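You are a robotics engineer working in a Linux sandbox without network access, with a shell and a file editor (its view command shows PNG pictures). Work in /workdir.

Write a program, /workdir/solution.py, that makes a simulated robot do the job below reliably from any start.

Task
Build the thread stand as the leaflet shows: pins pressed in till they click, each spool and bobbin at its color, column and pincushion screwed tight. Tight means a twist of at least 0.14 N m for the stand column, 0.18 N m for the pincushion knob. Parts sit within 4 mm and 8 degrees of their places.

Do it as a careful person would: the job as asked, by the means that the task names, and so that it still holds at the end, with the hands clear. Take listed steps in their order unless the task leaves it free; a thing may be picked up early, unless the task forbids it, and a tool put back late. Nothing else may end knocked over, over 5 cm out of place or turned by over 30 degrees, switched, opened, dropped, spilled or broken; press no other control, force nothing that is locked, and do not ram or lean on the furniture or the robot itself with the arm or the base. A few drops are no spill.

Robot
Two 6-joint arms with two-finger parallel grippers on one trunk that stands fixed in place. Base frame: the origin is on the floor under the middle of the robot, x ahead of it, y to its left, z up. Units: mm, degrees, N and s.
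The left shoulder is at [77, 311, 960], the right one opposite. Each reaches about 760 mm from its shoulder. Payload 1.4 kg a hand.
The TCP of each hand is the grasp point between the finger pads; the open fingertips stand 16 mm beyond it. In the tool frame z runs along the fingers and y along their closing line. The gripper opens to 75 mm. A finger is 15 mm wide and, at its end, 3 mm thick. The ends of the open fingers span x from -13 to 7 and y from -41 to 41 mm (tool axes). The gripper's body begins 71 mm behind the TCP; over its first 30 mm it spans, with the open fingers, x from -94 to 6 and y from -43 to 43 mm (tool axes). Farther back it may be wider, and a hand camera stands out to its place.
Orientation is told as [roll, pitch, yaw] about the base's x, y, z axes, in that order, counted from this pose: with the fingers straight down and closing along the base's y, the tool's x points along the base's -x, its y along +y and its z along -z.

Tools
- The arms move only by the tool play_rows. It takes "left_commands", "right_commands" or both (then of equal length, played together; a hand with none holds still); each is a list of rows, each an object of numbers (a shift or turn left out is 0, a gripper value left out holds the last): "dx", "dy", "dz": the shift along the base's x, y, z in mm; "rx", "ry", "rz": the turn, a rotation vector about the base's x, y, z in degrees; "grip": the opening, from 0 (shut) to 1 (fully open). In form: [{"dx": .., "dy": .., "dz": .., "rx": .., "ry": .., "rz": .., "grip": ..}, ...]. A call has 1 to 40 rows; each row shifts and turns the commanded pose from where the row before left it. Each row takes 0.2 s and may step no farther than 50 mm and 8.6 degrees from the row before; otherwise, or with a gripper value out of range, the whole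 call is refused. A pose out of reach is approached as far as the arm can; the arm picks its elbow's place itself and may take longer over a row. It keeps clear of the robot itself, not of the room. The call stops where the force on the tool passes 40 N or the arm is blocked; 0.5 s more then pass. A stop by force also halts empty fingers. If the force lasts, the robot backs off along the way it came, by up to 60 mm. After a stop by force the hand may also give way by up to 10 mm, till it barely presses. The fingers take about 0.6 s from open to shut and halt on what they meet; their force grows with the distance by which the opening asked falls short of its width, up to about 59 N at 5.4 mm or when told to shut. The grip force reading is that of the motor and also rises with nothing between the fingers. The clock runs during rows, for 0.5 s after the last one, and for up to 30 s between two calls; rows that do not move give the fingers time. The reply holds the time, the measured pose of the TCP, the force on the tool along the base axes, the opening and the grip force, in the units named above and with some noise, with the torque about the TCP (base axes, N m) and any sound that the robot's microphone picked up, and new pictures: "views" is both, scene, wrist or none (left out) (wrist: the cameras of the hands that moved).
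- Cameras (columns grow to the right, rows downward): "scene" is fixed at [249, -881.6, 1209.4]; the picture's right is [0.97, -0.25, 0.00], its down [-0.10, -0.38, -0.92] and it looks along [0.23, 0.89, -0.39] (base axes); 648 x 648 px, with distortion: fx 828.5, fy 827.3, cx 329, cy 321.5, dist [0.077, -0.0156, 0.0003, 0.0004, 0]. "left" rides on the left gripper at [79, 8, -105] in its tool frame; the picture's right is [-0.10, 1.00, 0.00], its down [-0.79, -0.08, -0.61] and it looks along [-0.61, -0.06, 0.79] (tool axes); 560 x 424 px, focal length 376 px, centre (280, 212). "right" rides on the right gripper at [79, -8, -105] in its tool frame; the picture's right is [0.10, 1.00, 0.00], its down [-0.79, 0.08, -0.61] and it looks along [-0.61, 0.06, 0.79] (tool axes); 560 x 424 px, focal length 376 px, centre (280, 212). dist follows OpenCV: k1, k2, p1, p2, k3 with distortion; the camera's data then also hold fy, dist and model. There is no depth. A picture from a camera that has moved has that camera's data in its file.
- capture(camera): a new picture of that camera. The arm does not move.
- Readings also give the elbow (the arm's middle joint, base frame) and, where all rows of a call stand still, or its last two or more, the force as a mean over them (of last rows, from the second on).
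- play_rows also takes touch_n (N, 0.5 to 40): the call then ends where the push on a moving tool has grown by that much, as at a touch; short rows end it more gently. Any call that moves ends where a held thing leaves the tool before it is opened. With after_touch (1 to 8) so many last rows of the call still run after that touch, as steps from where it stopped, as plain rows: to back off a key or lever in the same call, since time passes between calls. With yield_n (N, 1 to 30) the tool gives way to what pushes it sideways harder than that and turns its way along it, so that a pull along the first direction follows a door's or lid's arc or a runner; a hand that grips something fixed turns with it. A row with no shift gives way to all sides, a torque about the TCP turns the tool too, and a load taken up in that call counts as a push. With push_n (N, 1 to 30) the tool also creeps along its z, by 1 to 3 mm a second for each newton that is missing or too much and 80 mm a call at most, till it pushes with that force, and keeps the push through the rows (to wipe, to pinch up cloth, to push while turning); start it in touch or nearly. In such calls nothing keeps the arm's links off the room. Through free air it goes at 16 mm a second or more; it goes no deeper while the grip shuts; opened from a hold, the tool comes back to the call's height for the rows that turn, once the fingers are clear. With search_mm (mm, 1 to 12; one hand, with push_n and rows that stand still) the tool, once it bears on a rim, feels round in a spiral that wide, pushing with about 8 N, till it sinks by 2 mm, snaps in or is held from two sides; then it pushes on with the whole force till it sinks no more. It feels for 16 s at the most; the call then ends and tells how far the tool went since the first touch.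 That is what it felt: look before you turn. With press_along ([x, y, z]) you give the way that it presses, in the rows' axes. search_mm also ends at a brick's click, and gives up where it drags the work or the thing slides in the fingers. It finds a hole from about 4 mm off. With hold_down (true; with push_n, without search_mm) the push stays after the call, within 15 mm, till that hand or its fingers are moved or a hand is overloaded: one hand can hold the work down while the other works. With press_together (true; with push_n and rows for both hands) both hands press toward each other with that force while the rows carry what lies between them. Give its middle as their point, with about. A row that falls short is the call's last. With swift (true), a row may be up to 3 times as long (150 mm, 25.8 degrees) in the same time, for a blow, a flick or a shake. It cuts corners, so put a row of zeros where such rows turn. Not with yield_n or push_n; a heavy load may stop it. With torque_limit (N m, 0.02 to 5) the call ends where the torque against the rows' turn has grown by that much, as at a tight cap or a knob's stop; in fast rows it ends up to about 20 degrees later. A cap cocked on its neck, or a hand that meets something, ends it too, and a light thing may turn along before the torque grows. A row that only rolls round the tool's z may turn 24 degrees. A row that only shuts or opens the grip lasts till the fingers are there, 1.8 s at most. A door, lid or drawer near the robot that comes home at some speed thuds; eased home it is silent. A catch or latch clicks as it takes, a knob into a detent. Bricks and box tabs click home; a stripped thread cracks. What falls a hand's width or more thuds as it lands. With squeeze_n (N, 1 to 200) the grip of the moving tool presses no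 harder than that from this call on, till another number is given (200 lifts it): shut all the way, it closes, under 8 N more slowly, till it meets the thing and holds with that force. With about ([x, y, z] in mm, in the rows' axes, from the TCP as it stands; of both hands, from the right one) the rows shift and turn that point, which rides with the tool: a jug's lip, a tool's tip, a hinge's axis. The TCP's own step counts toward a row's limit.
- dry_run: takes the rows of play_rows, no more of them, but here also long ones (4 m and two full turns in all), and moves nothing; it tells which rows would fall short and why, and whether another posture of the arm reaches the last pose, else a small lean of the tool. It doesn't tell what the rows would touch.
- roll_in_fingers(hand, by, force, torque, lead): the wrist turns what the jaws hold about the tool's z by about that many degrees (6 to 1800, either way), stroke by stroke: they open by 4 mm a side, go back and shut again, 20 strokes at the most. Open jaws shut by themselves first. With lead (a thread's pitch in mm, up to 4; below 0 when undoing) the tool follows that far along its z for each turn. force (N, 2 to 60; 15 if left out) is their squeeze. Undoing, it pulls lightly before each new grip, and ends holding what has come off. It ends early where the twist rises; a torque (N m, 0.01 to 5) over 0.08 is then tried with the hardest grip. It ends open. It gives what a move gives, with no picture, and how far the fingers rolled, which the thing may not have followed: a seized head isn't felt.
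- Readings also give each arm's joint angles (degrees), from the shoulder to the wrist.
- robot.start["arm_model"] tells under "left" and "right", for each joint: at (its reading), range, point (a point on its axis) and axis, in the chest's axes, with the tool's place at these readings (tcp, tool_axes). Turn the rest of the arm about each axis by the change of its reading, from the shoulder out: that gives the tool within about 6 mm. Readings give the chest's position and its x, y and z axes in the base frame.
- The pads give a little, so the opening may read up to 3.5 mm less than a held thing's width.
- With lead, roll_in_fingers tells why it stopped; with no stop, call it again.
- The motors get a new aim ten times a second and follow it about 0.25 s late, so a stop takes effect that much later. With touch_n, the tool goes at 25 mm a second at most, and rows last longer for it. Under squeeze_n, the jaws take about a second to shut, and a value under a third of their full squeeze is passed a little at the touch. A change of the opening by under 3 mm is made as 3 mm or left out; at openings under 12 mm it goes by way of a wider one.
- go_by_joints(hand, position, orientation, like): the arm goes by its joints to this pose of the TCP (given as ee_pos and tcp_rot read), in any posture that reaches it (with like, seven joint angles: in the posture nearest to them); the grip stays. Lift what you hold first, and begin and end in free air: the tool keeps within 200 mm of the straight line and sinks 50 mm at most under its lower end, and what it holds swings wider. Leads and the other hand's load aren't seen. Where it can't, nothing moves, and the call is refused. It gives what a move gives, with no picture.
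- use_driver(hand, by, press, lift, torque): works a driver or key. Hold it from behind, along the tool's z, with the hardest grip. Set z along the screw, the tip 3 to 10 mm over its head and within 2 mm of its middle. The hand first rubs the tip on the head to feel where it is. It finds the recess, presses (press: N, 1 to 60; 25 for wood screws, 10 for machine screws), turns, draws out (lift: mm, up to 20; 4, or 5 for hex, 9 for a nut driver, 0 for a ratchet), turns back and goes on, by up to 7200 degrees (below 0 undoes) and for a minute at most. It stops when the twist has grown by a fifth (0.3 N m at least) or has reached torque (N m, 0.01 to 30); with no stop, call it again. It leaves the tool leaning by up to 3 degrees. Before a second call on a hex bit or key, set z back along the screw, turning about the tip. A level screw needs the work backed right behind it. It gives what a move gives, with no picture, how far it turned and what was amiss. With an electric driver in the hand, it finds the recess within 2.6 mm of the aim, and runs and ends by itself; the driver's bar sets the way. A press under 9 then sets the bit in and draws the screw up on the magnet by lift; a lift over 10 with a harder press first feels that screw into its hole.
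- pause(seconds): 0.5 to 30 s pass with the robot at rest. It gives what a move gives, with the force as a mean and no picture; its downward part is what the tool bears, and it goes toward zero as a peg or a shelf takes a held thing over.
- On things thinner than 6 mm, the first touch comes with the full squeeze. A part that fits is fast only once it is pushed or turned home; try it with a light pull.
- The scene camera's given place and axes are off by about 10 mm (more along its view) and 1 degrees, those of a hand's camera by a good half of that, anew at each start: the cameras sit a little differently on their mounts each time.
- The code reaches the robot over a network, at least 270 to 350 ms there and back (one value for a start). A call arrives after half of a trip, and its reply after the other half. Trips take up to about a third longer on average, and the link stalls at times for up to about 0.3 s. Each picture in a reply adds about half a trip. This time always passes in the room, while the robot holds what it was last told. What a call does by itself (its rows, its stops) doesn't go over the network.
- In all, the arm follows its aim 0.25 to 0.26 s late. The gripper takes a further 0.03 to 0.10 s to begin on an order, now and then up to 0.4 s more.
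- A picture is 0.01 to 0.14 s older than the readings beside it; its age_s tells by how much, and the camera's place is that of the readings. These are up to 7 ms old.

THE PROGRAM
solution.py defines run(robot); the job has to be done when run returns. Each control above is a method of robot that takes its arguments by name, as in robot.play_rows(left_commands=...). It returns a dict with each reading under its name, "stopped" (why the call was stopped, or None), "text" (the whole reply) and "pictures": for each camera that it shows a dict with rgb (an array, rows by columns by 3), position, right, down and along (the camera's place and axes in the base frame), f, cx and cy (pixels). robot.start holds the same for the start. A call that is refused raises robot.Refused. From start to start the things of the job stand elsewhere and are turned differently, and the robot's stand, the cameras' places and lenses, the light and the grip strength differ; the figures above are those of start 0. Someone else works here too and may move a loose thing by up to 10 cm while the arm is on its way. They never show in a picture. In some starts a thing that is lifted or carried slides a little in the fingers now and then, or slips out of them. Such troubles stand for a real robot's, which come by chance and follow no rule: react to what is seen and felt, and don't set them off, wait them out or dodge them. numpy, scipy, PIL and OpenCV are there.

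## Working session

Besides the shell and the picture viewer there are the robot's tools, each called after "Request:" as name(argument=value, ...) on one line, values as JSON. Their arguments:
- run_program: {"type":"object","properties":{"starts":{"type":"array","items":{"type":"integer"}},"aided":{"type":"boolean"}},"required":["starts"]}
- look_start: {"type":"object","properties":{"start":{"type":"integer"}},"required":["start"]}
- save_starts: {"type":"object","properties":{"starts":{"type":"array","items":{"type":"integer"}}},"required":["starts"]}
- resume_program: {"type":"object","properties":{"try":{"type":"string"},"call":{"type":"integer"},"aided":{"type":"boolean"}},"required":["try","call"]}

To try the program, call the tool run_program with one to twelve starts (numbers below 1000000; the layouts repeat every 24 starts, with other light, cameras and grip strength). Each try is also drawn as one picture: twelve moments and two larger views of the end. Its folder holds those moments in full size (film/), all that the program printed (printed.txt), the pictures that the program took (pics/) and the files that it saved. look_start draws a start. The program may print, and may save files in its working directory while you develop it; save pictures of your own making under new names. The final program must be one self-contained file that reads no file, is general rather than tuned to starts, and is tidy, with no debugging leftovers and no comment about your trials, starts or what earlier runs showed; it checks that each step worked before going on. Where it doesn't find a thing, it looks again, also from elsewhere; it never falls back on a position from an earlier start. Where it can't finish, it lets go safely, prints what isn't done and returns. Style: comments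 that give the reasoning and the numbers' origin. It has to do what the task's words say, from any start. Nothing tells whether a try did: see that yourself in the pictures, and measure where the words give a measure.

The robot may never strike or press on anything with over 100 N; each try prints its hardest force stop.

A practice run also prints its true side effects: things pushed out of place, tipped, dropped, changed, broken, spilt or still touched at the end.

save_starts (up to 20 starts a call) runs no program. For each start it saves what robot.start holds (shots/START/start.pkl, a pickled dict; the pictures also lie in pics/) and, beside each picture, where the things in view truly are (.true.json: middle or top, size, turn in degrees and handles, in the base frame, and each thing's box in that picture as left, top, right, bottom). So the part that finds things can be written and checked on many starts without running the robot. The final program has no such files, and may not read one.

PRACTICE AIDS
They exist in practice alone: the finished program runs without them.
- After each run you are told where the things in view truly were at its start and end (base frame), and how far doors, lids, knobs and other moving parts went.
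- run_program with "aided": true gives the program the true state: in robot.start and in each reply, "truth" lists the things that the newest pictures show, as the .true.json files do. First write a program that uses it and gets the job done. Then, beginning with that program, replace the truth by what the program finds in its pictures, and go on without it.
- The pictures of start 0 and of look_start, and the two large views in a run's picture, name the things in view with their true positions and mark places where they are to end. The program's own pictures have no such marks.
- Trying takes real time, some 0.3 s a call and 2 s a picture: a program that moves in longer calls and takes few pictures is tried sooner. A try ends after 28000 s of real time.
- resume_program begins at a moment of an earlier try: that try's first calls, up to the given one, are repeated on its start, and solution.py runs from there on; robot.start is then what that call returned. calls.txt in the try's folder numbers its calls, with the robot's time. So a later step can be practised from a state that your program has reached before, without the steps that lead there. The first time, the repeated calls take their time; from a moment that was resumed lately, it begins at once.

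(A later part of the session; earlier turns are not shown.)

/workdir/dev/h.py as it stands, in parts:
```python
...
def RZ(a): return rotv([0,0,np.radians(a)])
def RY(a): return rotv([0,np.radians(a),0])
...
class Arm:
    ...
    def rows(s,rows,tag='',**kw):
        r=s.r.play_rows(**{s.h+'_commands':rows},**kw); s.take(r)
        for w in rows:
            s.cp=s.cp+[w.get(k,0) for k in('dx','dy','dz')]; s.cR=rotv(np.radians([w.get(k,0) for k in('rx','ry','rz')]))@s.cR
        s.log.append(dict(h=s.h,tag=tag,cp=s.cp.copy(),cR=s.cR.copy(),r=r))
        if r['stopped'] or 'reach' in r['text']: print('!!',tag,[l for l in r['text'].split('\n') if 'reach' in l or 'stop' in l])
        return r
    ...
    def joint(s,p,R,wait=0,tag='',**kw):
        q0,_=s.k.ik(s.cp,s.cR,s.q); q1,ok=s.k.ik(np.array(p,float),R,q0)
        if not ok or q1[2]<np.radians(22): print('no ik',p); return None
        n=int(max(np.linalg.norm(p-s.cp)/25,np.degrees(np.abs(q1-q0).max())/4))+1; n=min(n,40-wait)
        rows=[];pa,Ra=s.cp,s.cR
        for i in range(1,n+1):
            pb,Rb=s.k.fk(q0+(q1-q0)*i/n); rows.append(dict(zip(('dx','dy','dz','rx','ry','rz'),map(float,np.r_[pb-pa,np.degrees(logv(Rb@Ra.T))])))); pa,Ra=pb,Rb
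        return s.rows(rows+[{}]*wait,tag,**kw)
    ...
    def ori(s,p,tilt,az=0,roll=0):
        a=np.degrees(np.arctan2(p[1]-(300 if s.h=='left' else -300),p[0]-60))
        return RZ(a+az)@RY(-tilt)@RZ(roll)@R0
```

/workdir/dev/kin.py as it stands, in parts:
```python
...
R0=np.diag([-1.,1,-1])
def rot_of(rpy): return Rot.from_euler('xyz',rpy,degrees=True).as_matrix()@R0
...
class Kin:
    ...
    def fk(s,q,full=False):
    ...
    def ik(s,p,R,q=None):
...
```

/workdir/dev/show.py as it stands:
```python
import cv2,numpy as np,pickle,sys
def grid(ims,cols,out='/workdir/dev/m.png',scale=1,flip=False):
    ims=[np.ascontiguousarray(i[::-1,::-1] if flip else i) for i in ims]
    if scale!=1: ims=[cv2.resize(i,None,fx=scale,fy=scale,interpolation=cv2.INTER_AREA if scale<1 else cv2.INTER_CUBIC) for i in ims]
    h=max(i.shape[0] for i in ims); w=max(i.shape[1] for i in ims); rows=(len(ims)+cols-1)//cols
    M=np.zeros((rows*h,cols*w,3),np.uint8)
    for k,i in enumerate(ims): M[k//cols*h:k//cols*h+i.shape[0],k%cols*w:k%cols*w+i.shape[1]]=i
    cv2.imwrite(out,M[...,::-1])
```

```bash
cd /workdir
cat > solution.py <<'E'
import sys; sys.path.insert(0,'/workdir/dev')
from h import *
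def run(robot):
    log=[]; L=Arm(robot,'left',log); R=Arm(robot,'right',log)
    try:
      for A,y in ((R,-480),(L,560)):
        p=np.array([450,y,900.]); A.joint(p,A.ori(p,10),wait=2)
        for g in (1,.8,.6,.4,.2,0.07,0):
            A.rows([{'grip':g}]+[{}]*4,tag='grip',views='wrist')
      p=np.array([480,-60,1000.]); R.joint(p,RZ(60)@RY(-80)@R0,wait=2); R.rows([{'grip':.5}])
      for roll in (0,90,-90,45):
        R.joint(p,RZ(60)@RY(-80)@RZ(roll)@R0,wait=2)
        if roll==0: 
            Rm=RZ(-45)@RY(-60)@R0; L.joint(np.array([440,70,1060.]),Rm); L.rows([{'grip':1}])
        L.rows([{}],tag='side',views='wrist')
    finally: pickle.dump(log,open('log.pkl','wb'))
E
```

```text
(no output)
```

Request:
run_program(starts=[5])

```text
start 5: the program ran to its end; ended at 81 s after 28 calls; force stops 0; side effects: none; picture: runs/006_start5/film.png
truly, at the start (base frame, mm): thread stand base middle [620.0, 9.0, 767.0], turned 16.0 degrees; embroidery spool middle [648.0, 288.0, 772.0], turned 16.0 degrees; bobbin middle [480.0, 240.0, 764.0], turned 90.0 degrees; embroidery spool middle [525.0, 214.0, 780.0], turned 135.0 degrees; bobbin middle [516.0, 337.0, 764.0], turned 100.0 degrees; embroidery spool middle [629.0, 185.0, 780.0], turned -37.0 degrees; bobbin middle [495.0, 421.0, 756.0], turned 83.0 degrees; embroidery spool middle [593.0, 422.0, 772.0], turned -53.0 degrees; bobbin middle [454.0, 321.0, 764.0], turned 72.0 degrees; embroidery spool middle [589.0, 233.0, 780.0], turned 16.0 degrees; bobbin middle [492.0, 167.0, 764.0], turned 34.0 degrees; notions dish middle [448.0, -151.0, 765.0], turned -131.0 degrees; thimble middle [544.0, -374.0, 769.0], turned 179.0 degrees; spool pin middle [568.0, -191.0, 799.0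], turned 88.0 degrees; spool pin middle [566.0, -228.0, 799.0], turned 88.0 degrees; spool pin middle [565.0, -265.0, 799.0], turned 88.0 degrees
truly, at the end (base frame, mm): thread stand base middle [620.0, 9.0, 767.0], turned 16.0 degrees; embroidery spool middle [648.0, 288.0, 772.0], turned 16.0 degrees; bobbin middle [480.0, 240.0, 764.0], turned 90.0 degrees; embroidery spool middle [525.0, 214.0, 780.0], turned 135.0 degrees; bobbin middle [516.0, 337.0, 764.0], turned 100.0 degrees; embroidery spool middle [629.0, 185.0, 780.0], turned -37.0 degrees; bobbin middle [495.0, 421.0, 756.0], turned 83.0 degrees; embroidery spool middle [593.0, 422.0, 772.0], turned -53.0 degrees; bobbin middle [454.0, 321.0, 764.0], turned 72.0 degrees; embroidery spool middle [589.0, 233.0, 780.0], turned 16.0 degrees; bobbin middle [492.0, 167.0, 764.0], turned 34.0 degrees; notions dish middle [448.0, -151.0, 765.0], turned -131.0 degrees; thimble middle [544.0, -374.0, 769.0], turned 179.0 degrees; spool pin middle [568.0, -191.0, 799.0], turned 88.0 degrees; spool pin middle [566.0, -228.0, 799.0], turned 88.0 degrees; spool pin middle [565.0, -265.0, 799.0], turned 88.0 degrees
```

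```bash
cd /workdir; python3 - <<'E'
import sys; sys.path.insert(0,'dev')
from show import *
log=pickle.load(open('runs/006_start5/log.pkl','rb'))
V=[l['r']['pictures'][l['h']]['rgb'] for l in log if l['tag']=='grip']
print([(l['r'][l['h']+'_gripper_width'],l['r'][l['h']+'_grasp_force']) for l in log if l['tag']=='grip'])
S=[l['r']['pictures'][l['h']]['rgb'] for l in log if l['tag']=='side']
g=lambda i:(255*(i/255.)**0.55).astype(np.uint8)
grid([g(i) for i in [V[0],V[3],V[6],V[7],V[11],S[3]]+S[:3]],3,flip=True)
E
```

```text
[(74.9, 0.0), (60.1, 0.0), (45.0, 0.0), (29.9, 0.1), (15.1, 0.1), (6.0, 0.0), (0.0, 44.9), (74.9, 0.1), (60.1, 0.1), (45.0, 0.2), (29.9, 0.1), (15.1, 0.1), (6.0, 0.0), (0.0, 44.4)]
```

View /workdir/dev/m.png

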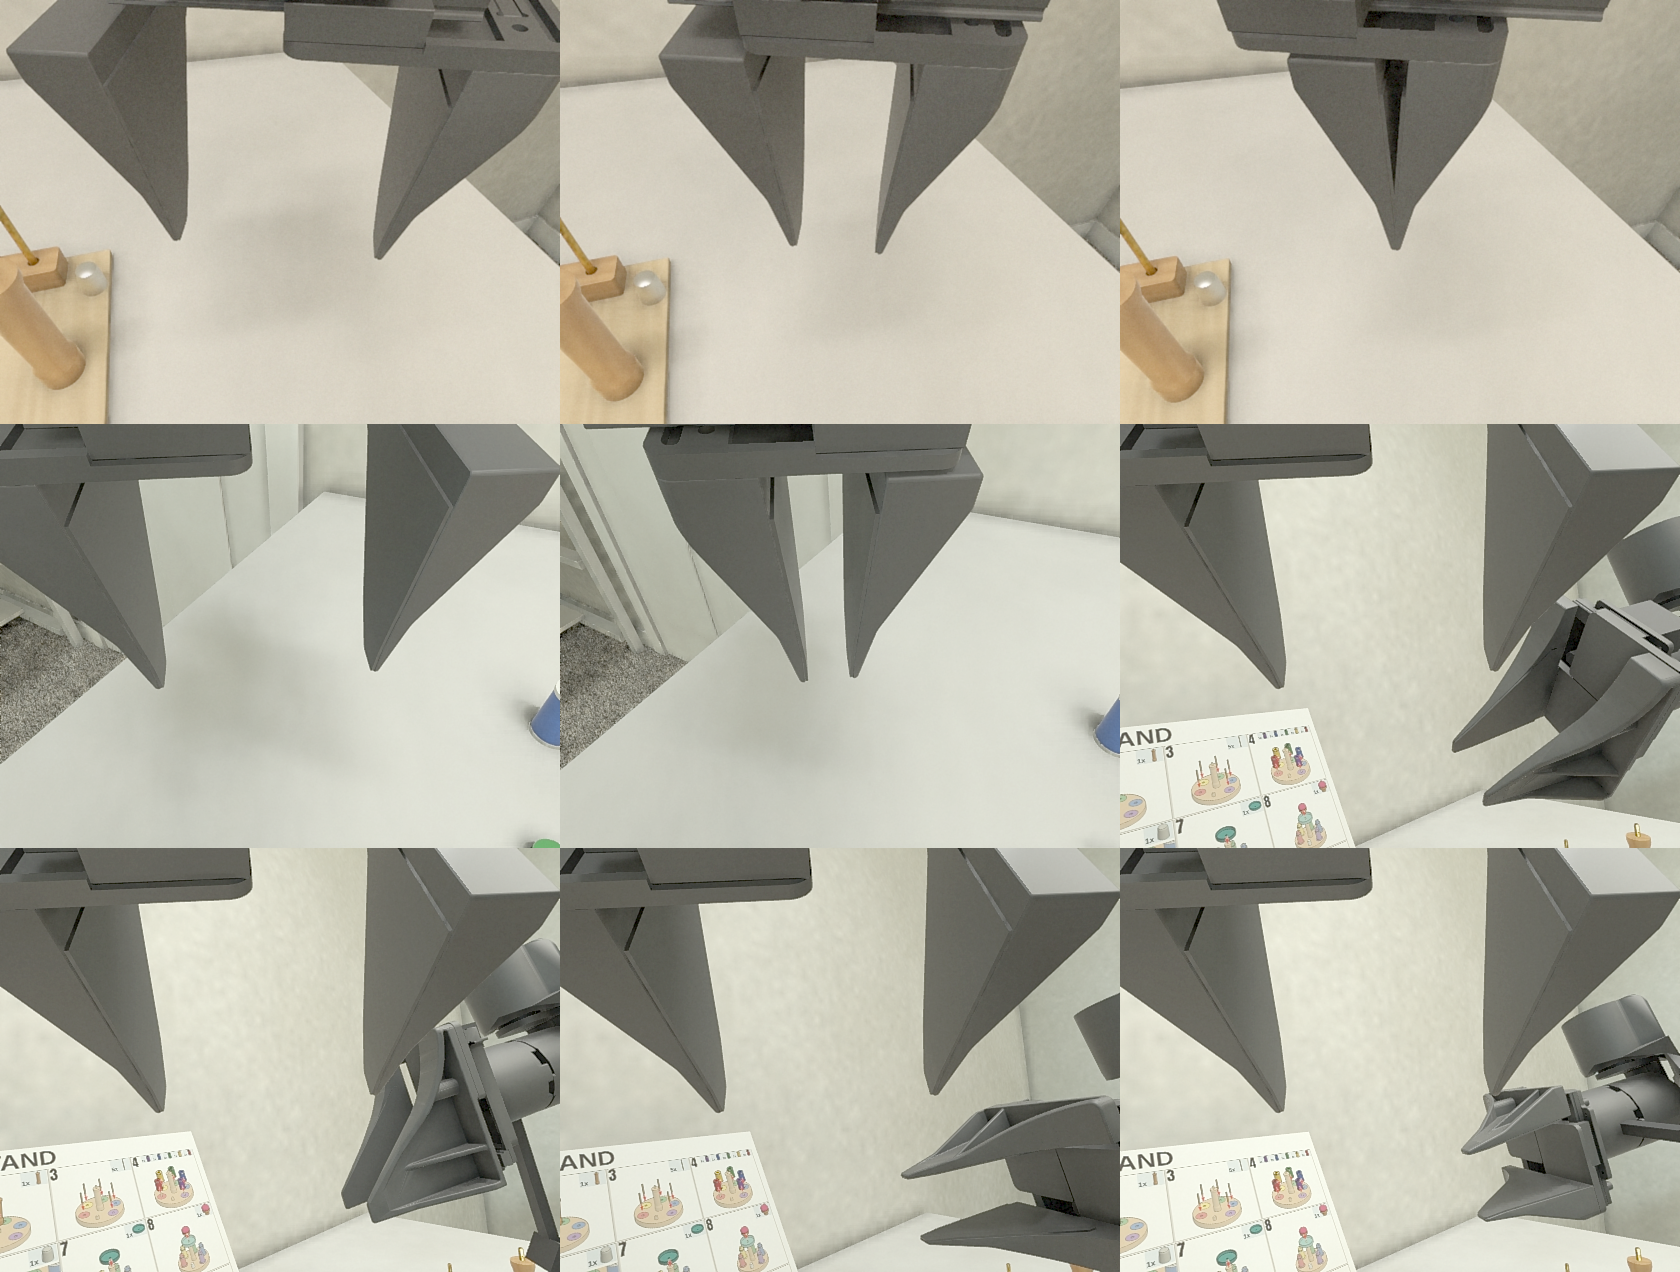

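```bash
cd /workdir; python3 - <<'E'
import sys; sys.path.insert(0,'dev')
from h import *
log=pickle.load(open('runs/006_start5/log.pkl','rb'))
for l in log:
    if l['tag']=='grip' and l['h']=='right':
        r=l['r'];p=r['pictures']['right'];print(r['right_ee_pos'],r['right_tcp_rot'],r['right_joint angles'],p['position'],p['along'],p['right'])
print([k for k in r if k.startswith('right')]); print(r['text'][-700:])
for run,s in (('005_start1',1),('005_start0',0)):
  st=pickle.load(open(f'shots/{s}/start.pkl','rb')); log=pickle.load(open(f'runs/{run}/log.pkl','rb'))
  for h in ('right','left'):
    k=Kin(st,h); O=[];T=[];Q=[]
    for l in log:
        if l['h']!=h: continue
        r=l['r'];q=np.radians(r[h+'_joint angles'])[U]; q=k.ik(np.array(r[h+'_ee_pos']),rot_of(r[h+'_tcp_rot']),q)[0]; qc=k.ik(l['cp'],l['cR'],q)[0]
        J=k.fk(q,True)[2]; T.append(J[:3].T@r[h+'_contact_force']/1000+J[3:].T@r[h+'_torque']); O.append(qc-q);Q.append(q)
    O=np.array(O);T=np.array(T)
    fit=[np.polyfit(O[:,i],T[:,i],1) for i in range(6)]
    print(run,h,'k',np.array([f[0] for f in fit]),'off',np.array([f[1] for f in fit]),'res deg',np.array([np.degrees(np.std(T[:,i]-np.polyval(fit[i],O[:,i]))/abs(fit[i][0])) for i in range(6)]))
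E
```

```text
[441.1, -480.9, 901.9] [-0.6, -9.2, -24.3] [-25.1, 36.2, 0.0, 73.6, 61.0, 90.5, -0.9] [ 351.2 -447.8  992.2] [ 0.69 -0.25 -0.68] [ 0.32  0.95 -0.02]
[442.0, -481.0, 902.1] [-0.6, -9.3, -24.4] [-25.1, 36.3, 0.0, 73.5, 60.9, 90.5, -0.7] [ 351.9 -447.5  992.1] [ 0.69 -0.25 -0.68] [ 0.33  0.95 -0.02]
[442.5, -481.0, 902.4] [-0.5, -9.4, -24.4] [-25.1, 36.3, 0.0, 73.4, 60.9, 90.4, -0.6] [ 352.2 -447.5  992.2] [ 0.69 -0.25 -0.68] [ 0.33  0.95 -0.02]
[444.5, -481.5, 904.0] [-0.6, -9.9, -24.5] [-25.1, 36.3, 0.0, 73.0, 60.8, 90.5, -0.5] [ 353.6 -447.7  993.3] [ 0.69 -0.26 -0.68] [ 0.33  0.94 -0.03]
[444.7, -481.5, 904.0] [-0.6, -9.9, -24.5] [-25.0, 36.3, 0.0, 73.0, 60.8, 90.5, -0.5] [ 353.7 -447.7  993.2] [ 0.69 -0.26 -0.67] [ 0.33  0.94 -0.03]
[444.9, -481.5, 904.0] [-0.6, -9.9, -24.5] [-25.0, 36.3, 0.0, 73.0, 60.8, 90.5, -0.5] [ 353.9 -447.7  993.1] [ 0.69 -0.26 -0.67] [ 0.33  0.94 -0.03]
[445.0, -481.5, 904.2] [-0.6, -10.0, -24.5] [-25.0, 36.3, 0.0, 73.0, 60.7, 90.5, -0.5] [ 354.1 -447.6  993. ] [ 0.69 -0.26 -0.67] [ 0.33  0.94 -0.03]
['right_ee_pos', 'right_tcp_rot', 'right_contact_force', 'right_mean force', 'right_torque', 'right_gripper_width', 'right_grasp_force', 'right_joint angles', 'right_elbow', "right joints allow a turn about the tool's z of"]
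 force: [-0.07, -0.09, -0.04]
left_torque: [0.02, -0.03, 0.02]
left_gripper_width: 74.9
left_grasp_force: 0.1
left_joint angles: [-33.1, 5.6, 0.0, 100.9, 74.2, 90.0, -32.5]
left_elbow: [97.9, 325.1, 1222.9]
right_ee_pos: [445.0, -481.5, 904.2]
right_tcp_rot: [-0.6, -10.0, -24.5]
right_contact_force: [-0.9, 0.6, -0.1]
right_mean force: [-1.28, 0.5, 0.04]
right_torque: [0.02, 0.03, 0.05]
right_gripper_width: 0.0
right_grasp_force: 44.9
right_joint angles: [-25.0, 36.3, 0.0, 73.0, 60.7, 90.5, -0.5]
right_elbow: [219.9, -374.9, 1173.0]
right joints allow a turn about the tool's z of: [120.0, -120.0]
chest position: [0.1, 0.0, 960.2]
chest axes: [[1.0, 0.0, 0.0], [0.0, 1.0, 0.0], [0.0, 0.0, 1.0]]
005_start1 right k [-23.74  23.27 -66.25  42.31   0.52  -4.19] off [-0.01  0.05 -0.17  0.21 -0.   -0.  ] res deg [ 0.6   1.45  0.49  1.23 10.11  0.96]
005_start1 left k [-12.39  14.37 -65.96  32.65  -1.77  -4.94] off [-0.07  0.2   0.09  0.03  0.03 -0.03] res deg [0.96 1.76 0.51 1.16 3.73 1.01]
005_start0 right k [-16.83  25.62 -69.87  50.88   0.6   -2.7 ] off [-0.01  0.08 -0.17  0.08  0.   -0.01] res deg [0.73 1.21 0.44 0.77 6.99 1.44]
005_start0 left k [ -8.23  24.7  -89.78  17.3   -1.48  -1.41] off [ 0.13  0.3   0.02 -0.14 -0.04 -0.01] res deg [1.19 0.57 0.35 3.68 2.6  4.74]
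```

```bash
cd /workdir; cat > dev/k2.py <<'E'
import sys,pickle,time,math
import numpy as np
from scipy.spatial.transform import Rotation
np.set_printoptions(precision=2,suppress=True,linewidth=200)
DEG=math.pi/180
def rx(a): c,s=math.cos(a),math.sin(a); return np.array([[1,0,0],[0,c,-s],[0,s,c]])
def ry(a): c,s=math.cos(a),math.sin(a); return np.array([[c,0,s],[0,1,0],[-s,0,c]])
def rz(a): c,s=math.cos(a),math.sin(a); return np.array([[c,-s,0],[s,c,0],[0,0,1]])
def expm(v):
    a=math.sqrt(v[0]*v[0]+v[1]*v[1]+v[2]*v[2])
    if a<1e-12: return np.eye(3)
    x,y,z=v[0]/a,v[1]/a,v[2]/a; K=np.array([[0,-z,y],[z,0,-x],[-y,x,0]])
    return np.eye(3)+math.sin(a)*K+(1-math.cos(a))*K@K
def logm(R): return Rotation.from_matrix(R).as_rotvec()
DOWN=np.diag([-1.,1,-1]); FLANGE=np.array([[0,0,1.],[0,1,0],[-1,0,0]])
def rot_of(rpy): return rz(rpy[2]*DEG)@ry(rpy[1]*DEG)@rx(rpy[0]*DEG)@DOWN
UP,FORE,RISE,WR,TOOL=264.,245.,60.,74.,np.array([44.,0,166.3])
LO=np.array([-140,-88,2,-88,-88,-118])*DEG; HI=np.array([140,118,175,88,88,118])*DEG
def fk(root,q):
    A=rz(q[0]); a=q[1]; b=a+q[2]-math.pi/2; c=b+q[3]
    r=20+UP*math.sin(a)+FORE*math.cos(b)+RISE*math.sin(b)+WR*math.cos(c); z=UP*math.cos(a)-FORE*math.sin(b)+RISE*math.cos(b)-WR*math.sin(c)
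    R=A@ry(c)@rz(q[4])@rx(q[5])@FLANGE
    return root+A[:,0]*r+[0,0,z]+R@TOOL,R
def ik(root,p,R):
    w=p-R@TOOL-root; q0=math.atan2(w[1],w[0]); M=rz(-q0)@R@FLANGE.T
    q4=math.asin(max(-1,min(1,M[1,0]))); c=math.atan2(-M[2,0],M[0,0]); q5=math.atan2(-M[1,2],M[1,1])
    if c<-math.pi/2: c+=2*math.pi
    r=math.hypot(w[0],w[1])-20-WR*math.cos(c); z=w[2]+WR*math.sin(c); F=math.hypot(FORE,RISE)
    k=(r*r+z*z-UP*UP-F*F)/(2*UP*F)
    if abs(k)>1: return None
    e=math.acos(k); a=math.atan2(r,z)-math.atan2(F*math.sin(e),UP+F*k); q2=e+math.atan2(RISE,FORE)
    return np.array([q0,a,q2,c-(a+q2-math.pi/2),q4,q5])
def jac(root,q):
    p,R=fk(root,q); J=np.zeros((6,6))
    for i in range(6):
        d=q.copy(); d[i]+=1e-5; p1,R1=fk(root,d); S=R1@R.T; J[:3,i]=(p1-p)/1e-5; J[3:,i]=np.array([S[2,1],S[0,2],S[1,0]])/1e-5
    return J
KEYS=('dx','dy','dz','rx','ry','rz')
class A2:
    def __init__(s,robot,h,log):
        s.r=robot;s.h=h;s.log=log;s.root=np.array([60.,300 if h=='left' else -300,960]); s.take(robot.start); s.qc=s.q.copy()
        s.c=np.array([0,-.3,-.1,0,0,0])*DEG; s.hw=np.array([.45,1.6,1.0,1.0,.7,.7])*DEG
    def take(s,r):
        s.last=r;h=s.h;s.p=np.array(r[h+'_ee_pos']);s.R=rot_of(r[h+'_tcp_rot']);s.q=ik(s.root,s.p,s.R);s.F=np.array(r[h+'_contact_force']);s.w=r[h+'_gripper_width']
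    def play(s,Q,tag='',**kw):
        pa,Ra=fk(s.root,s.qc); rows=[]
        for q in Q:
            pb,Rb=fk(s.root,q); rows.append(dict(zip(KEYS,map(float,np.r_[pb-pa,logm(Rb@Ra.T)/DEG])))); pa,Ra=pb,Rb
        q0=s.q.copy(); r=s.r.play_rows(**{s.h+'_commands':rows},**kw); s.take(r); s.qc=Q[-1].copy()
        s.log.append(dict(h=s.h,tag=tag,Q=np.array(Q),q0=q0,q=s.q.copy(),r=r)); return r
    def ramp(s,qa,qb,mm=30,deg=5):
        pa,Ra=fk(s.root,qa);pb,Rb=fk(s.root,qb); n=int(max(np.linalg.norm(pb-pa)/mm,np.abs(qb-qa).max()/DEG/deg,np.linalg.norm(logm(Rb@Ra.T))/DEG/deg))+1
        return [qa+(qb-qa)*i/n for i in range(1,n+1)]
    def ori(s,p,tilt,az=0,roll=0):
        return rz(math.atan2(p[1]-s.root[1],p[0]-60)+az*DEG)@ry(-tilt*DEG)@rz(roll*DEG)@DOWN
E
python3 - <<'E'
import sys; sys.path.insert(0,'/workdir/dev')
from k2 import *
log=pickle.load(open('runs/005_start1/log.pkl','rb'))
for l in log[::15]:
    h=l['h'];r=l['r'];root=np.array([60.,300 if h=='left' else -300,960]); p=np.array(r[h+'_ee_pos']);R=rot_of(r[h+'_tcp_rot']); q=ik(root,p,R); print(h,q/DEG,r[h+'_joint angles'],np.abs(fk(root,q)[0]-p).max().round(6))
E
cat > solution.py <<'E'
import sys; sys.path.insert(0,'/workdir/dev')
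from k2 import *
def run(robot):
    sys.stdout=open('out.txt','w'); t0=time.time()
    log=[]; R=A2(robot,'right',log); A=R
    rng=np.random.default_rng(1)
    try:
        p=np.array([450,-100,950.]); q0=ik(A.root,p,A.ori(p,25)); A.play(A.ramp(A.qc,q0)+[q0]*2)
        print('hold',[ (A.play([q0]*4),((A.qc-A.q)/DEG))[1] for i in range(3)])
        for mode in ('edge','dither','dither2','slow'):
          for k in range(5):
            qd=q0+rng.uniform(-1,1,6)*4*DEG; pd,Rd=fk(A.root,qd)
            s=np.sign(qd-A.q)
            if mode=='edge':
                e=qd+A.c+s*A.hw; A.play(A.ramp(A.qc,e,15)+[e]*2+[qd+A.c],mode)
            elif mode=='slow':
                e=qd+A.c+s*A.hw; A.play(A.ramp(A.qc,e-s*DEG,15)+[e-s*DEG*f for f in(.7,.5,.3,.15,0,0,0)]+[qd+A.c],mode)
            elif mode=='dither':
                A.play(A.ramp(A.qc,qd+A.c+s*A.hw,15)+[qd+A.c+s*A.hw*f for f in (1.3,1.3,-1.3,-1.3,1.15,1.15,-1.1,-1.1,1,1,-.9,-.9,.8,.8,0)],mode)
            else:
                A.play(A.ramp(A.qc,qd+A.c+s*A.hw,15)+[qd+A.c+s*A.hw*f for f in (1.5,-1.5,1.5,-1.4,1.4,-1.3,1.3,-1.2,1.2,-1.1,1.1,-1,1,-.9,.8,0)],mode)
            print(mode,s,(A.q-qd)/DEG,(A.q-qd)*s/DEG,A.p-pd)
        print('small steps')
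        for i in range(6):
          for f in (.6,.8,.9,1.0,1.1,1.2,1.4):
            o=[]
            for s in (1,-1):
                qa=A.q.copy(); m=qa+A.c; e=m.copy(); e[i]+=s*f*A.hw[i]; A.play([m,e,e,e,m],'small'); o.append((A.q-qa)[i]/DEG)
            print(i,f,np.array(o))
    finally: pickle.dump(log,open('log.pkl','wb')); print('real',time.time()-t0,log[-1]['r']['time_s']); sys.stdout.flush()
E
```

```text
right [45.13 33.89 63.73 48.69  0.63 -0.64] [45.1, 34.0, 0.0, 63.6, 48.8, 89.4, -0.7] 0.0
right [44.29 37.69 60.75 48.86  0.64 -0.68] [44.3, 37.6, 0.0, 60.9, 48.7, 89.4, -0.7] 0.0
right [46.13 37.07 58.6  48.12 -0.15  0.75] [46.1, 37.1, 0.0, 58.5, 48.2, 90.1, 0.7] 0.0
right [44.51 34.42 65.97 46.61 -0.04 -0.25] [44.5, 34.4, 0.0, 65.9, 46.7, 90.1, -0.3] 0.0
right [44.89 34.71 58.6  51.38 -0.08 -0.17] [44.9, 34.7, 0.0, 58.7, 51.3, 90.1, -0.2] 0.0
right [ 43.66  46.63  62.25  54.5   -0.53 -43.1 ] [43.6, 46.6, 0.0, 62.3, 54.5, 90.5, -43.1] 0.0
left [-30.31  32.75  76.29  58.7    0.87 -33.34] [30.3, 32.7, 0.0, 76.3, 58.7, 90.9, 33.3] 0.0
left [38.23  4.83 89.65 84.2  -0.21 35.72] [-38.2, 4.9, 0.0, 89.6, 84.2, 89.8, -35.7] 0.0
```

Request:
run_program(starts=[3], aided=true)

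```text
start 3: the program crashed; ended at 42 s after 15 calls; force stops 0; side effects: none; picture: runs/007_start3/film.png
truly, at the start (base frame, mm): thread stand base middle [535.0, 5.0, 767.0], turned -95.0 degrees; embroidery spool middle [480.0, 296.0, 780.0], turned 86.0 degrees; bobbin middle [356.0, 244.0, 764.0], turned 86.0 degrees; embroidery spool middle [412.0, 180.0, 780.0], turned 86.0 degrees; bobbin middle [420.0, 300.0, 764.0], turned 86.0 degrees; embroidery spool middle [472.0, 176.0, 780.0], turned 86.0 degrees; bobbin middle [382.0, 341.0, 764.0], turned 7.0 degrees; embroidery spool middle [549.0, 338.0, 772.0], turned 16.0 degrees; bobbin middle [360.0, 304.0, 764.0], turned 86.0 degrees; embroidery spool middle [476.0, 236.0, 780.0], turned 86.0 degrees; bobbin middle [352.0, 184.0, 764.0], turned 86.0 degrees; notions dish middle [330.0, -185.0, 765.0], turned 4.0 degrees; thimble middle [455.0, -279.0, 769.0], turned -140.0 degrees; spool pin middle [489.0, -169.0, 799.0], turned 89.0 degrees; spool pin middle [488.0, -206.0, 799.0], turned 89.0 degrees; spool pin middle [487.0, -243.0, 799.0], turned 89.0 degrees
truly, at the end (base frame, mm): thread stand base middle [535.0, 5.0, 767.0], turned -95.0 degrees; embroidery spool middle [480.0, 296.0, 780.0], turned 86.0 degrees; bobbin middle [356.0, 244.0, 764.0], turned 86.0 degrees; embroidery spool middle [412.0, 180.0, 780.0], turned 86.0 degrees; bobbin middle [420.0, 300.0, 764.0], turned 86.0 degrees; embroidery spool middle [472.0, 176.0, 780.0], turned 86.0 degrees; bobbin middle [382.0, 341.0, 764.0], turned 7.0 degrees; embroidery spool middle [549.0, 338.0, 772.0], turned 16.0 degrees; bobbin middle [360.0, 304.0, 764.0], turned 86.0 degrees; embroidery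 spool middle [476.0, 236.0, 780.0], turned 86.0 degrees; bobbin middle [352.0, 184.0, 764.0], turned 86.0 degrees; notions dish middle [330.0, -185.0, 765.0], turned 4.0 degrees; thimble middle [455.0, -279.0, 769.0], turned -140.0 degrees; spool pin middle [489.0, -169.0, 799.0], turned 89.0 degrees; spool pin middle [488.0, -206.0, 799.0], turned 89.0 degrees; spool pin middle [487.0, -243.0, 799.0], turned 89.0 degrees
Traceback (most recent call last):
  File "solution.py", line 21, in run
    A.play(A.ramp(A.qc,qd+A.c+s*A.hw,15)+[qd+A.c+s*A.hw*f for f in (1.5,-1.5,1.5,-1.4,1.4,-1.3,1.3,-1.2,1.2,-1.1,1.1,-1,1,-.9,.8,0)],mode)
    ~~~~~~^^^^^^^^^^^^^^^^^^^^^^^^^^^^^^^^^^^^^^^^^^^^^^^^^^^^^^^^^^^^^^^^^^^^^^^^^^^^^^^^^^^^^^^^^^^^^^^^^^^^^^^^^^^^^^^^^^^^^^^^^^^^^^^^
  File "/workdir/dev/k2.py", line 49, in play
    q0=s.q.copy(); r=s.r.play_rows(**{s.h+'_commands':rows},**kw); s.take(r); s.qc=Q[-1].copy()
                     ~~~~~~~~~~~~~^^^^^^^^^^^^^^^^^^^^^^^^^^^^^^^
Refused: row 5 steps farther than a row can; nothing moved
```

```bash
cd /workdir; cat $(ls -d runs/* | tail -1)/out.txt
```

```text
hold [array([-0.43,  0.84, -0.05, -0.78, -0.43, -0.79]), array([-0.41,  0.85, -0.06, -0.78, -0.44, -0.78]), array([-0.42,  0.87, -0.09, -0.77, -0.43, -0.79])]
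edge [-1.  1. -1.  1. -1. -1.] [ 0.05  0.04  0.53  0.07  0.35 -0.05] [-0.05  0.04 -0.53  0.07 -0.35  0.05] [-3.03 -0.02 -3.08]
edge [ 1. -1.  1. -1.  1.  1.] [-0.13 -0.09 -0.14  0.13 -0.19 -0.01] [-0.13  0.09 -0.14 -0.13 -0.19 -0.01] [ 0.87 -1.36  1.32]
edge [-1.  1. -1.  1. -1. -1.] [-0.06 -0.01  0.36  0.05  0.24  0.07] [ 0.06 -0.01 -0.36  0.05 -0.24 -0.07] [-1.77 -0.51 -2.  ]
edge [-1. -1.  1. -1.  1.  1.] [ 0.16 -0.4  -0.28  0.2  -0.42 -0.07] [-0.16  0.4  -0.28 -0.2  -0.42 -0.07] [0.37 0.16 4.18]
edge [ 1.  1. -1. -1. -1. -1.] [-0.04  0.02  0.37 -0.25  0.39 -0.21] [-0.04  0.02 -0.37  0.25 -0.39  0.21] [-0.93  0.2  -1.97]
dither [-1. -1.  1.  1.  1. -1.] [-0.03  0.01  0.03 -0.07 -0.04 -0.02] [ 0.03 -0.01  0.03 -0.07 -0.04  0.02] [ 0.27 -0.23 -0.19]
dither [-1.  1. -1. -1.  1. -1.] [ 0.03 -0.28  0.11  0.08 -0.06 -0.02] [-0.03 -0.28 -0.11 -0.08 -0.06  0.02] [-0.69 -0.29  1.37]
dither [ 1. -1.  1.  1. -1. -1.] [ 0.01 -0.05  0.08  0.27  0.06 -0.1 ] [ 0.01  0.05  0.08  0.27 -0.06  0.1 ] [-1.41 -0.52 -0.36]
dither [-1.  1. -1.  1. -1.  1.] [-0.03  0.28 -0.23  0.12  0.04  0.05] [ 0.03  0.28  0.23  0.12 -0.04  0.05] [ 0.43  0.11 -0.89]
dither [ 1. -1.  1.  1.  1. -1.] [-0.03 -0.26  0.08 -0.09 -0.18 -0.1 ] [-0.03  0.26  0.08 -0.09 -0.18  0.1 ] [ 0.38 -0.7   1.42]
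real 31.11141300201416 41.5
```

```bash
cd /workdir; cat > solution.py <<'E'
import sys; sys.path.insert(0,'/workdir/dev')
from k2 import *
def run(robot):
    sys.stdout=open('out.txt','w'); t0=time.time()
    log=[]; R=A2(robot,'right',log); A=R
    rng=np.random.default_rng(1)
    def txt(r): return [l for l in r['text'].split('\n') if not l.startswith(('left_','chest','right_j','right_el','right_gr','right joints'))]
    try:
        p=np.array([450,-100,950.]); q0=ik(A.root,p,A.ori(p,25)); A.play(A.ramp(A.qc,q0)+[q0]*2)
        print('small steps',time.time()-t0,A.last['time_s'])
        for f in (.8,.9,1.0,1.1,1.2,1.3,1.5):
            for n in (1,3):
              o=[]
              for s in (1,1,-1,-1):
                qa=A.q.copy(); m=qa+A.c; e=m+s*f*A.hw; A.play([e]*n+[m],'small'); o.append((A.q-qa)/DEG)
              print(f,n,*o)
        print('real',time.time()-t0,A.last['time_s'])
        p=np.array([430,-520,800.]); q1=ik(A.root,p+[0,0,150],A.ori(p,0)); A.play(A.ramp(A.qc,q1)); q1=ik(A.root,p,A.ori(p,0)); A.play(A.ramp(A.qc,q1))
        def probe():
            a=A.qc.copy(); o=[]
            for s in (1,-1):
                A.play(A.ramp(A.qc,a+s*3*DEG,15,2)+[a+s*3*DEG]*2); o.append(fk(A.root,A.q)[0]-fk(A.root,A.qc)[0])
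            A.play(A.ramp(A.qc,a,15,2)); print('probe meas-cmd',np.mean(o,0))
        def raw(rows,**kw):
            r=robot.play_rows(right_commands=rows,**kw); A.take(r); print(txt(r),r['stopped']); return r
        raw([{'dz':30,'grip':0.1},{'dz':30}]); A.qc=ik(A.root,p+[0,0,60],A.ori(p,0)); probe()
        cp=fk(A.root,A.qc)[0]; print('cmd',cp)
        raw([{'dz':-40},{'dz':-10},{},{}]); raw([{'dz':-5}]*20,touch_n=5); pt=A.p.copy(); raw([{}]*3)
        raw([{'dz':30}]*3); A.qc=ik(A.root,pt+[0,0,90],A.ori(p,0)); probe()
        raw([{'dz':-40},{'dz':-35},{},{}]); raw([{}]*10,push_n=15); pt=A.p.copy(); raw([{}]*3)
        raw([{'dz':30}]*3); A.qc=ik(A.root,pt+[0,0,90],A.ori(p,0)); probe()
        raw([{'dz':-40},{'dz':-35},{},{}]); 
        for i in range(5): raw([{'dz':-5},{'dz':-5},{},{}])
        raw([{'dz':30}]*3)
    finally: pickle.dump(log,open('log.pkl','wb')); print('real',time.time()-t0,A.last['time_s']); sys.stdout.flush()
E
```

```text
(no output)
```

Request:
run_program(starts=[3], aided=true)

```text
start 3: the program ran to its end; ended at 141 s after 84 calls; force stops 1, the hardest at 86 N; side effects: none; picture: runs/008_start3/film.png
truly, at the start (base frame, mm): thread stand base middle [535.0, 5.0, 767.0], turned -95.0 degrees; embroidery spool middle [480.0, 296.0, 780.0], turned 86.0 degrees; bobbin middle [356.0, 244.0, 764.0], turned 86.0 degrees; embroidery spool middle [412.0, 180.0, 780.0], turned 86.0 degrees; bobbin middle [420.0, 300.0, 764.0], turned 86.0 degrees; embroidery spool middle [472.0, 176.0, 780.0], turned 86.0 degrees; bobbin middle [382.0, 341.0, 764.0], turned 7.0 degrees; embroidery spool middle [549.0, 338.0, 772.0], turned 16.0 degrees; bobbin middle [360.0, 304.0, 764.0], turned 86.0 degrees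; embroidery spool middle [476.0, 236.0, 780.0], turned 86.0 degrees; bobbin middle [352.0, 184.0, 764.0], turned 86.0 degrees; notions dish middle [330.0, -185.0, 765.0], turned 4.0 degrees; thimble middle [455.0, -279.0, 769.0], turned -140.0 degrees; spool pin middle [489.0, -169.0, 799.0], turned 89.0 degrees; spool pin middle [488.0, -206.0, 799.0], turned 89.0 degrees; spool pin middle [487.0, -243.0, 799.0], turned 89.0 degrees
truly, at the end (base frame, mm): thread stand base middle [535.0, 5.0, 767.0], turned -95.0 degrees; embroidery spool middle [480.0, 296.0, 780.0], turned 86.0 degrees; bobbin middle [356.0, 244.0, 764.0], turned 86.0 degrees; embroidery spool middle [412.0, 180.0, 780.0], turned 86.0 degrees; bobbin middle [420.0, 300.0, 764.0], turned 86.0 degrees; embroidery spool middle [472.0, 176.0, 780.0], turned 86.0 degrees; bobbin middle [382.0, 341.0, 764.0], turned 7.0 degrees; embroidery spool middle [549.0, 338.0, 772.0], turned 16.0 degrees; bobbin middle [360.0, 304.0, 764.0], turned 86.0 degrees; embroidery spool middle [476.0, 236.0, 780.0], turned 86.0 degrees; bobbin middle [352.0, 184.0, 764.0], turned 86.0 degrees; notions dish middle [330.0, -185.0, 765.0], turned 4.0 degrees; thimble middle [455.0, -279.0, 769.0], turned -140.0 degrees; spool pin middle [489.0, -169.0, 799.0], turned 89.0 degrees; spool pin middle [488.0, -206.0, 799.0], turned 89.0 degrees; spool pin middle [487.0, -243.0, 799.0], turned 89.0 degrees
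```

```bash
cd /workdir; cat $(ls -d runs/* | tail -1)/out.txt | sed "s/right_//g; s/'//g"
```

```text
small steps 2.018146276473999 2.7
0.8 1 [ 0.05 -0.   -0.09  0.09  0.12 -0.05] [0. 0. 0. 0. 0. 0.] [-0.02 -0.07  0.07 -0.11 -0.04  0.07] [ 0.02 -0.   -0.05  0.05  0.03 -0.07]
0.8 3 [ 0.07 -0.02  0.09 -0.08 -0.03  0.06] [ 0.01  0.05 -0.08  0.12 -0.    0.01] [-0.06 -0.02 -0.02 -0.06  0.02 -0.05] [ 0.1  -0.09  0.13 -0.14 -0.04  0.09]
0.9 1 [-0.03  0.09 -0.13  0.14  0.02 -0.03] [0. 0. 0. 0. 0. 0.] [-0.01 -0.08  0.06 -0.09  0.   -0.01] [-0.02  0.01 -0.03  0.03  0.01 -0.02]
0.9 3 [-0.    0.04 -0.01  0.17  0.06  0.09] [ 0.02  0.02  0.4  -0.02 -0.04  0.11] [ 0.03  0.   -0.28  0.08 -0.08 -0.06] [ 0.02 -0.   -0.13 -0.07 -0.01  0.01]
1.0 1 [ 0.06  0.    0.02 -0.02  0.02 -0.04] [-0.04  0.02 -0.03  0.01  0.02 -0.03] [-0.01  0.01 -0.05  0.05 -0.04  0.08] [-0.01 -0.07  0.1  -0.13  0.05 -0.1 ]
1.0 3 [-0.1   0.08  0.04  0.27  0.02  0.18] [ 0.02  0.26 -0.07  0.51  0.01  0.02] [-0.04  0.01 -0.19 -0.01 -0.01 -0.22] [-0.13 -0.08  0.04 -0.06 -0.01 -0.21]
1.1 1 [-0.01  0.08 -0.12  0.13  0.01 -0.01] [ 0.06 -0.02  0.02 -0.01  0.02 -0.03] [-0.06  0.02 -0.07  0.05 -0.02  0.03] [-0.02 -0.09  0.12 -0.13  0.01 -0.02]
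1.1 3 [ 0.03  0.12  0.2   0.28 -0.04  0.12] [-0.03  0.11  0.26  0.23  0.08  0.07] [-0.02 -0.4  -0.11 -0.29 -0.02 -0.2 ] [-0.02 -0.57  0.05 -0.27  0.02 -0.29]
1.2 1 [ 0.05 -0.05  0.09  0.06 -0.02  0.04] [ 0.09  0.   -0.    0.    0.   -0.01] [ 0.01  0.03 -0.13  0.1  -0.    0.01] [ 0.01  0.03 -0.06  0.03 -0.    0.01]
1.2 3 [ 0.03  0.38  0.17  0.34 -0.03  0.3 ] [0.04 0.38 0.41 0.3  0.02 0.22] [ 0.06 -0.21 -0.38  0.09 -0.05 -0.13] [-0.01 -0.35 -0.31 -0.23  0.01 -0.28]
1.3 1 [-0.01  0.    0.18  0.02 -0.03  0.08] [-0.08 -0.03  0.07 -0.04  0.13 -0.07] [-0.01  0.02 -0.07  0.05  0.   -0.01] [ 0.02 -0.01 -0.1   0.01 -0.01  0.02]
1.3 3 [ 0.02  0.84 -0.15  0.91 -0.01  0.3 ] [ 0.08  0.8  -0.03  0.72 -0.01  0.36] [-0.01 -0.62 -0.31 -0.26 -0.04 -0.2 ] [-0.01 -0.78 -0.03 -0.29 -0.04 -0.2 ]
1.5 1 [-0.05  0.21  0.01  0.28  0.05  0.14] [-0.08  0.08  0.01  0.11  0.1   0.02] [-0.   -0.06  0.01 -0.05 -0.1  -0.  ] [-0.01  0.   -0.02  0.02  0.04 -0.1 ]
1.5 3 [0.06 0.77 0.61 0.82 0.07 0.45] [0.14 0.85 0.78 0.46 0.11 0.44] [ 0.01 -0.86 -0.71 -0.32 -0.12 -0.38] [ 0.01 -0.67 -1.15 -0.07 -0.13 -0.28]
real 70.50407791137695 84.3
[time_s: 91.3, ee_pos: [448.4, -483.0, 841.6], tcp_rot: [-0.3, -1.4, -25.7], contact_force: [0.8, 0.4, -0.3], torque: [-0.02, -0.03, -0.01]] None
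probe meas-cmd [18.65 39.04 -4.87]
cmd [ 430. -520.  860.]
[time_s: 100.2, ee_pos: [450.8, -489.6, 819.9], tcp_rot: [-0.7, -3.3, -25.2], contact_force: [-0.5, -1.3, 0.6], mean force: [0.17, -1.18, 1.11], torque: [-0.04, 0.04, 0.02]] None
[time_s: 104.1, ee_pos: [453.0, -491.9, 766.3], tcp_rot: [-0.8, -3.9, -25.3], contact_force: [0.2, 0.0, 3.5], torque: [-0.03, -0.02, 0.02], "stopped in row 15 (right hand): the force on the tool changed by as much as was asked; the commanded pose now lies on the rows line, as far along as the tool got"] stopped in row 15 (right hand): the force on the tool changed by as much as was asked; the commanded pose now lies on the rows line, as far along as the tool got
[time_s: 105.5, ee_pos: [453.0, -491.9, 766.4], tcp_rot: [-0.8, -3.9, -25.3], contact_force: [-0.1, 0.4, 0.5], mean force: [-0.14, 0.27, 0.88], torque: [-0.01, 0.01, -0.05]] None
[time_s: 107.0, ee_pos: [455.6, -493.0, 844.1], tcp_rot: [-0.8, -4.1, -25.3], contact_force: [-0.6, 0.8, -0.8], torque: [-0.07, -0.06, 0.0]] None
probe meas-cmd [ 0.22  2.35 -4.43]
[time_s: 116.0, ee_pos: [452.7, -497.1, 789.3], tcp_rot: [-1.6, -4.4, -24.9], contact_force: [-0.2, -0.4, 0.4], mean force: [0.26, -0.6, 0.61], torque: [-0.01, 0.03, 0.02]] None
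[time_s: 118.8, ee_pos: [457.8, -500.0, 765.0], tcp_rot: [-1.6, -5.2, -24.9], contact_force: [-4.4, 1.6, 12.3], mean force: [-1.24, -0.01, 5.14], torque: [0.12, 0.03, 0.03]] None
[time_s: 120.3, ee_pos: [457.8, -500.0, 764.9], tcp_rot: [-1.6, -5.2, -24.9], contact_force: [-4.0, 1.5, 12.7], mean force: [-4.61, 1.26, 12.5], torque: [0.06, 0.01, 0.0]] None
[time_s: 121.9, ee_pos: [450.1, -495.5, 804.8], tcp_rot: [-1.6, -2.6, -24.9], contact_force: [-0.9, -0.1, -1.3], torque: [-0.07, -0.01, 0.0]] None
probe meas-cmd [ -4.81   9.04 -42.5 ]
[time_s: 130.8, ee_pos: [453.3, -500.6, 766.7], tcp_rot: [-1.6, -3.3, -25.3], contact_force: [0.5, 0.5, 2.9], mean force: [0.75, -1.68, 6.31], torque: [0.01, -0.04, -0.03], stops so far: 1, the hardest at 86 N, stopped in row 4 (right hand): the force on the tool passed its limit at 86 N (the readings are from after the stop); the commanded pose is now the measured one] stopped in row 4 (right hand): the force on the tool passed its limit at 86 N (the readings are from after the stop); the commanded pose is now the measured one
[time_s: 132.4, ee_pos: [453.2, -500.7, 766.4], tcp_rot: [-1.6, -3.3, -25.3], contact_force: [0.7, -0.3, 3.2], mean force: [-0.34, 0.07, 2.66], torque: [0.02, 0.03, -0.03], stops so far: 1, the hardest at 86 N] None
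[time_s: 134.1, ee_pos: [453.1, -500.7, 765.9], tcp_rot: [-1.6, -3.3, -25.3], contact_force: [-1.2, -0.4, 6.2], mean force: [-0.98, 0.18, 5.86], torque: [0.06, 0.07, 0.01], stops so far: 1, the hardest at 86 N] None
[time_s: 135.7, ee_pos: [453.0, -500.7, 765.4], tcp_rot: [-1.6, -3.3, -25.3], contact_force: [-2.6, 0.4, 9.4], mean force: [-1.66, 0.42, 9.22], torque: [0.09, 0.06, 0.03], stops so far: 1, the hardest at 86 N] None
[time_s: 137.4, ee_pos: [453.1, -500.5, 764.8], tcp_rot: [-1.6, -3.2, -25.3], contact_force: [-3.9, 0.3, 14.0], mean force: [-3.11, 0.87, 12.92], torque: [0.13, 0.08, 0.0], stops so far: 1, the hardest at 86 N] None
[time_s: 139.1, ee_pos: [453.1, -500.6, 764.3], tcp_rot: [-1.6, -3.2, -25.3], contact_force: [-4.9, 2.6, 17.7], mean force: [-4.54, 2.14, 17.27], torque: [0.11, 0.04, 0.03], stops so far: 1, the hardest at 86 N] None
[time_s: 140.5, ee_pos: [446.2, -497.1, 785.1], tcp_rot: [-1.6, -1.3, -25.3], contact_force: [-0.7, 0.0, -2.0], torque: [-0.04, -0.05, 0.0], stops so far: 1, the hardest at 86 N] None
real 117.50818681716919 140.5
```

```bash
cd /workdir
python3 - <<'E'
import sys; sys.path.insert(0,'/workdir/dev')
from k2 import *
for run in ('005_start1','005_start0'):
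  log=pickle.load(open(f'runs/{run}/log.pkl','rb'))
  X=[];Y=[];JJ=[]
  for l in log:
    h=l['h'];r=l['r'];root=np.array([60.,300 if h=='left' else -300,960])
    if h!='right': continue
    q=ik(root,np.array(r[h+'_ee_pos']),rot_of(r[h+'_tcp_rot'])); qc=ik(root,l['cp'],l['cR']); J=jac(root,q); J[:3]/=1000
    X.append(qc-q);Y.append(np.r_[r[h+'_contact_force'],r[h+'_torque']]);JJ.append(J)
  X=np.array(X);Y=np.array(Y);JJ=np.array(JJ)
  A=np.array([-np.linalg.inv(J.T)*x for J,x in zip(JJ,X)])
  k=np.linalg.lstsq(A[:,:3].reshape(-1,6),Y[:,:3].ravel(),rcond=None)[0]; print('F only',k,(A[:,:3]@k-Y[:,:3]).std(0), (A[:,3:]@k-Y[:,3:]).std(0),Y.std(0))
  k=np.linalg.lstsq(A[:,3:].reshape(-1,6),Y[:,3:].ravel(),rcond=None)[0]; print('T only',k,(A[:,3:]@k-Y[:,3:]).std(0))
  T=np.array([-J.T@y for J,y in zip(JJ,Y)]); print(np.linalg.lstsq(np.c_[X,np.ones(len(X))],T,rcond=None)[0].T)
E
```

```text
F only [23.53 19.88 13.63 -3.25  0.48  0.75] [1.02 1.08 0.69] [0.74 0.78 0.06] [3.45 3.37 1.7  0.04 0.04 0.03]
T only [-3.61  0.06 -0.21  1.27  2.62  2.4 ] [0.02 0.02 0.02]
[[ 31.37   2.44   3.76   2.46   4.57  -4.98   0.03]
 [ -9.72  -2.5   36.37   4.15  -3.76  15.32   0.09]
 [-11.39 -23.45  55.85  11.89  -3.55  21.9    0.17]
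 [ -7.54 -24.41  39.81  10.26  -2.26  16.04   0.09]
 [ 10.26   0.52   1.27   1.21   3.61  -0.88   0.01]
 [  1.1   -0.21   0.47   0.66  -0.48   3.47   0.  ]]
F only [16.45 21.1  11.14  4.34 12.95 -3.95] [1.11 0.78 0.69] [0.69 0.85 0.09] [3.41 2.72 1.66 0.03 0.04 0.03]
T only [-2.62  0.25 -0.4   1.39  1.88  2.06] [0.02 0.02 0.02]
[[ 16.35  -2.52  -1.03   2.42  -0.34  -0.42  -0.  ]
 [ -4.97  -3.99  32.98  -4.    -7.02  -5.96   0.07]
 [ 10.07 -24.97  43.33  -7.35  -3.4  -12.78   0.04]
 [ 14.83 -24.8   27.78  -5.74  -0.54 -10.91  -0.02]
 [  6.39  -0.61  -0.06   0.89   1.42  -0.54  -0.  ]
 [  1.46  -0.97  -0.06   0.78  -0.86   1.95   0.  ]]
```

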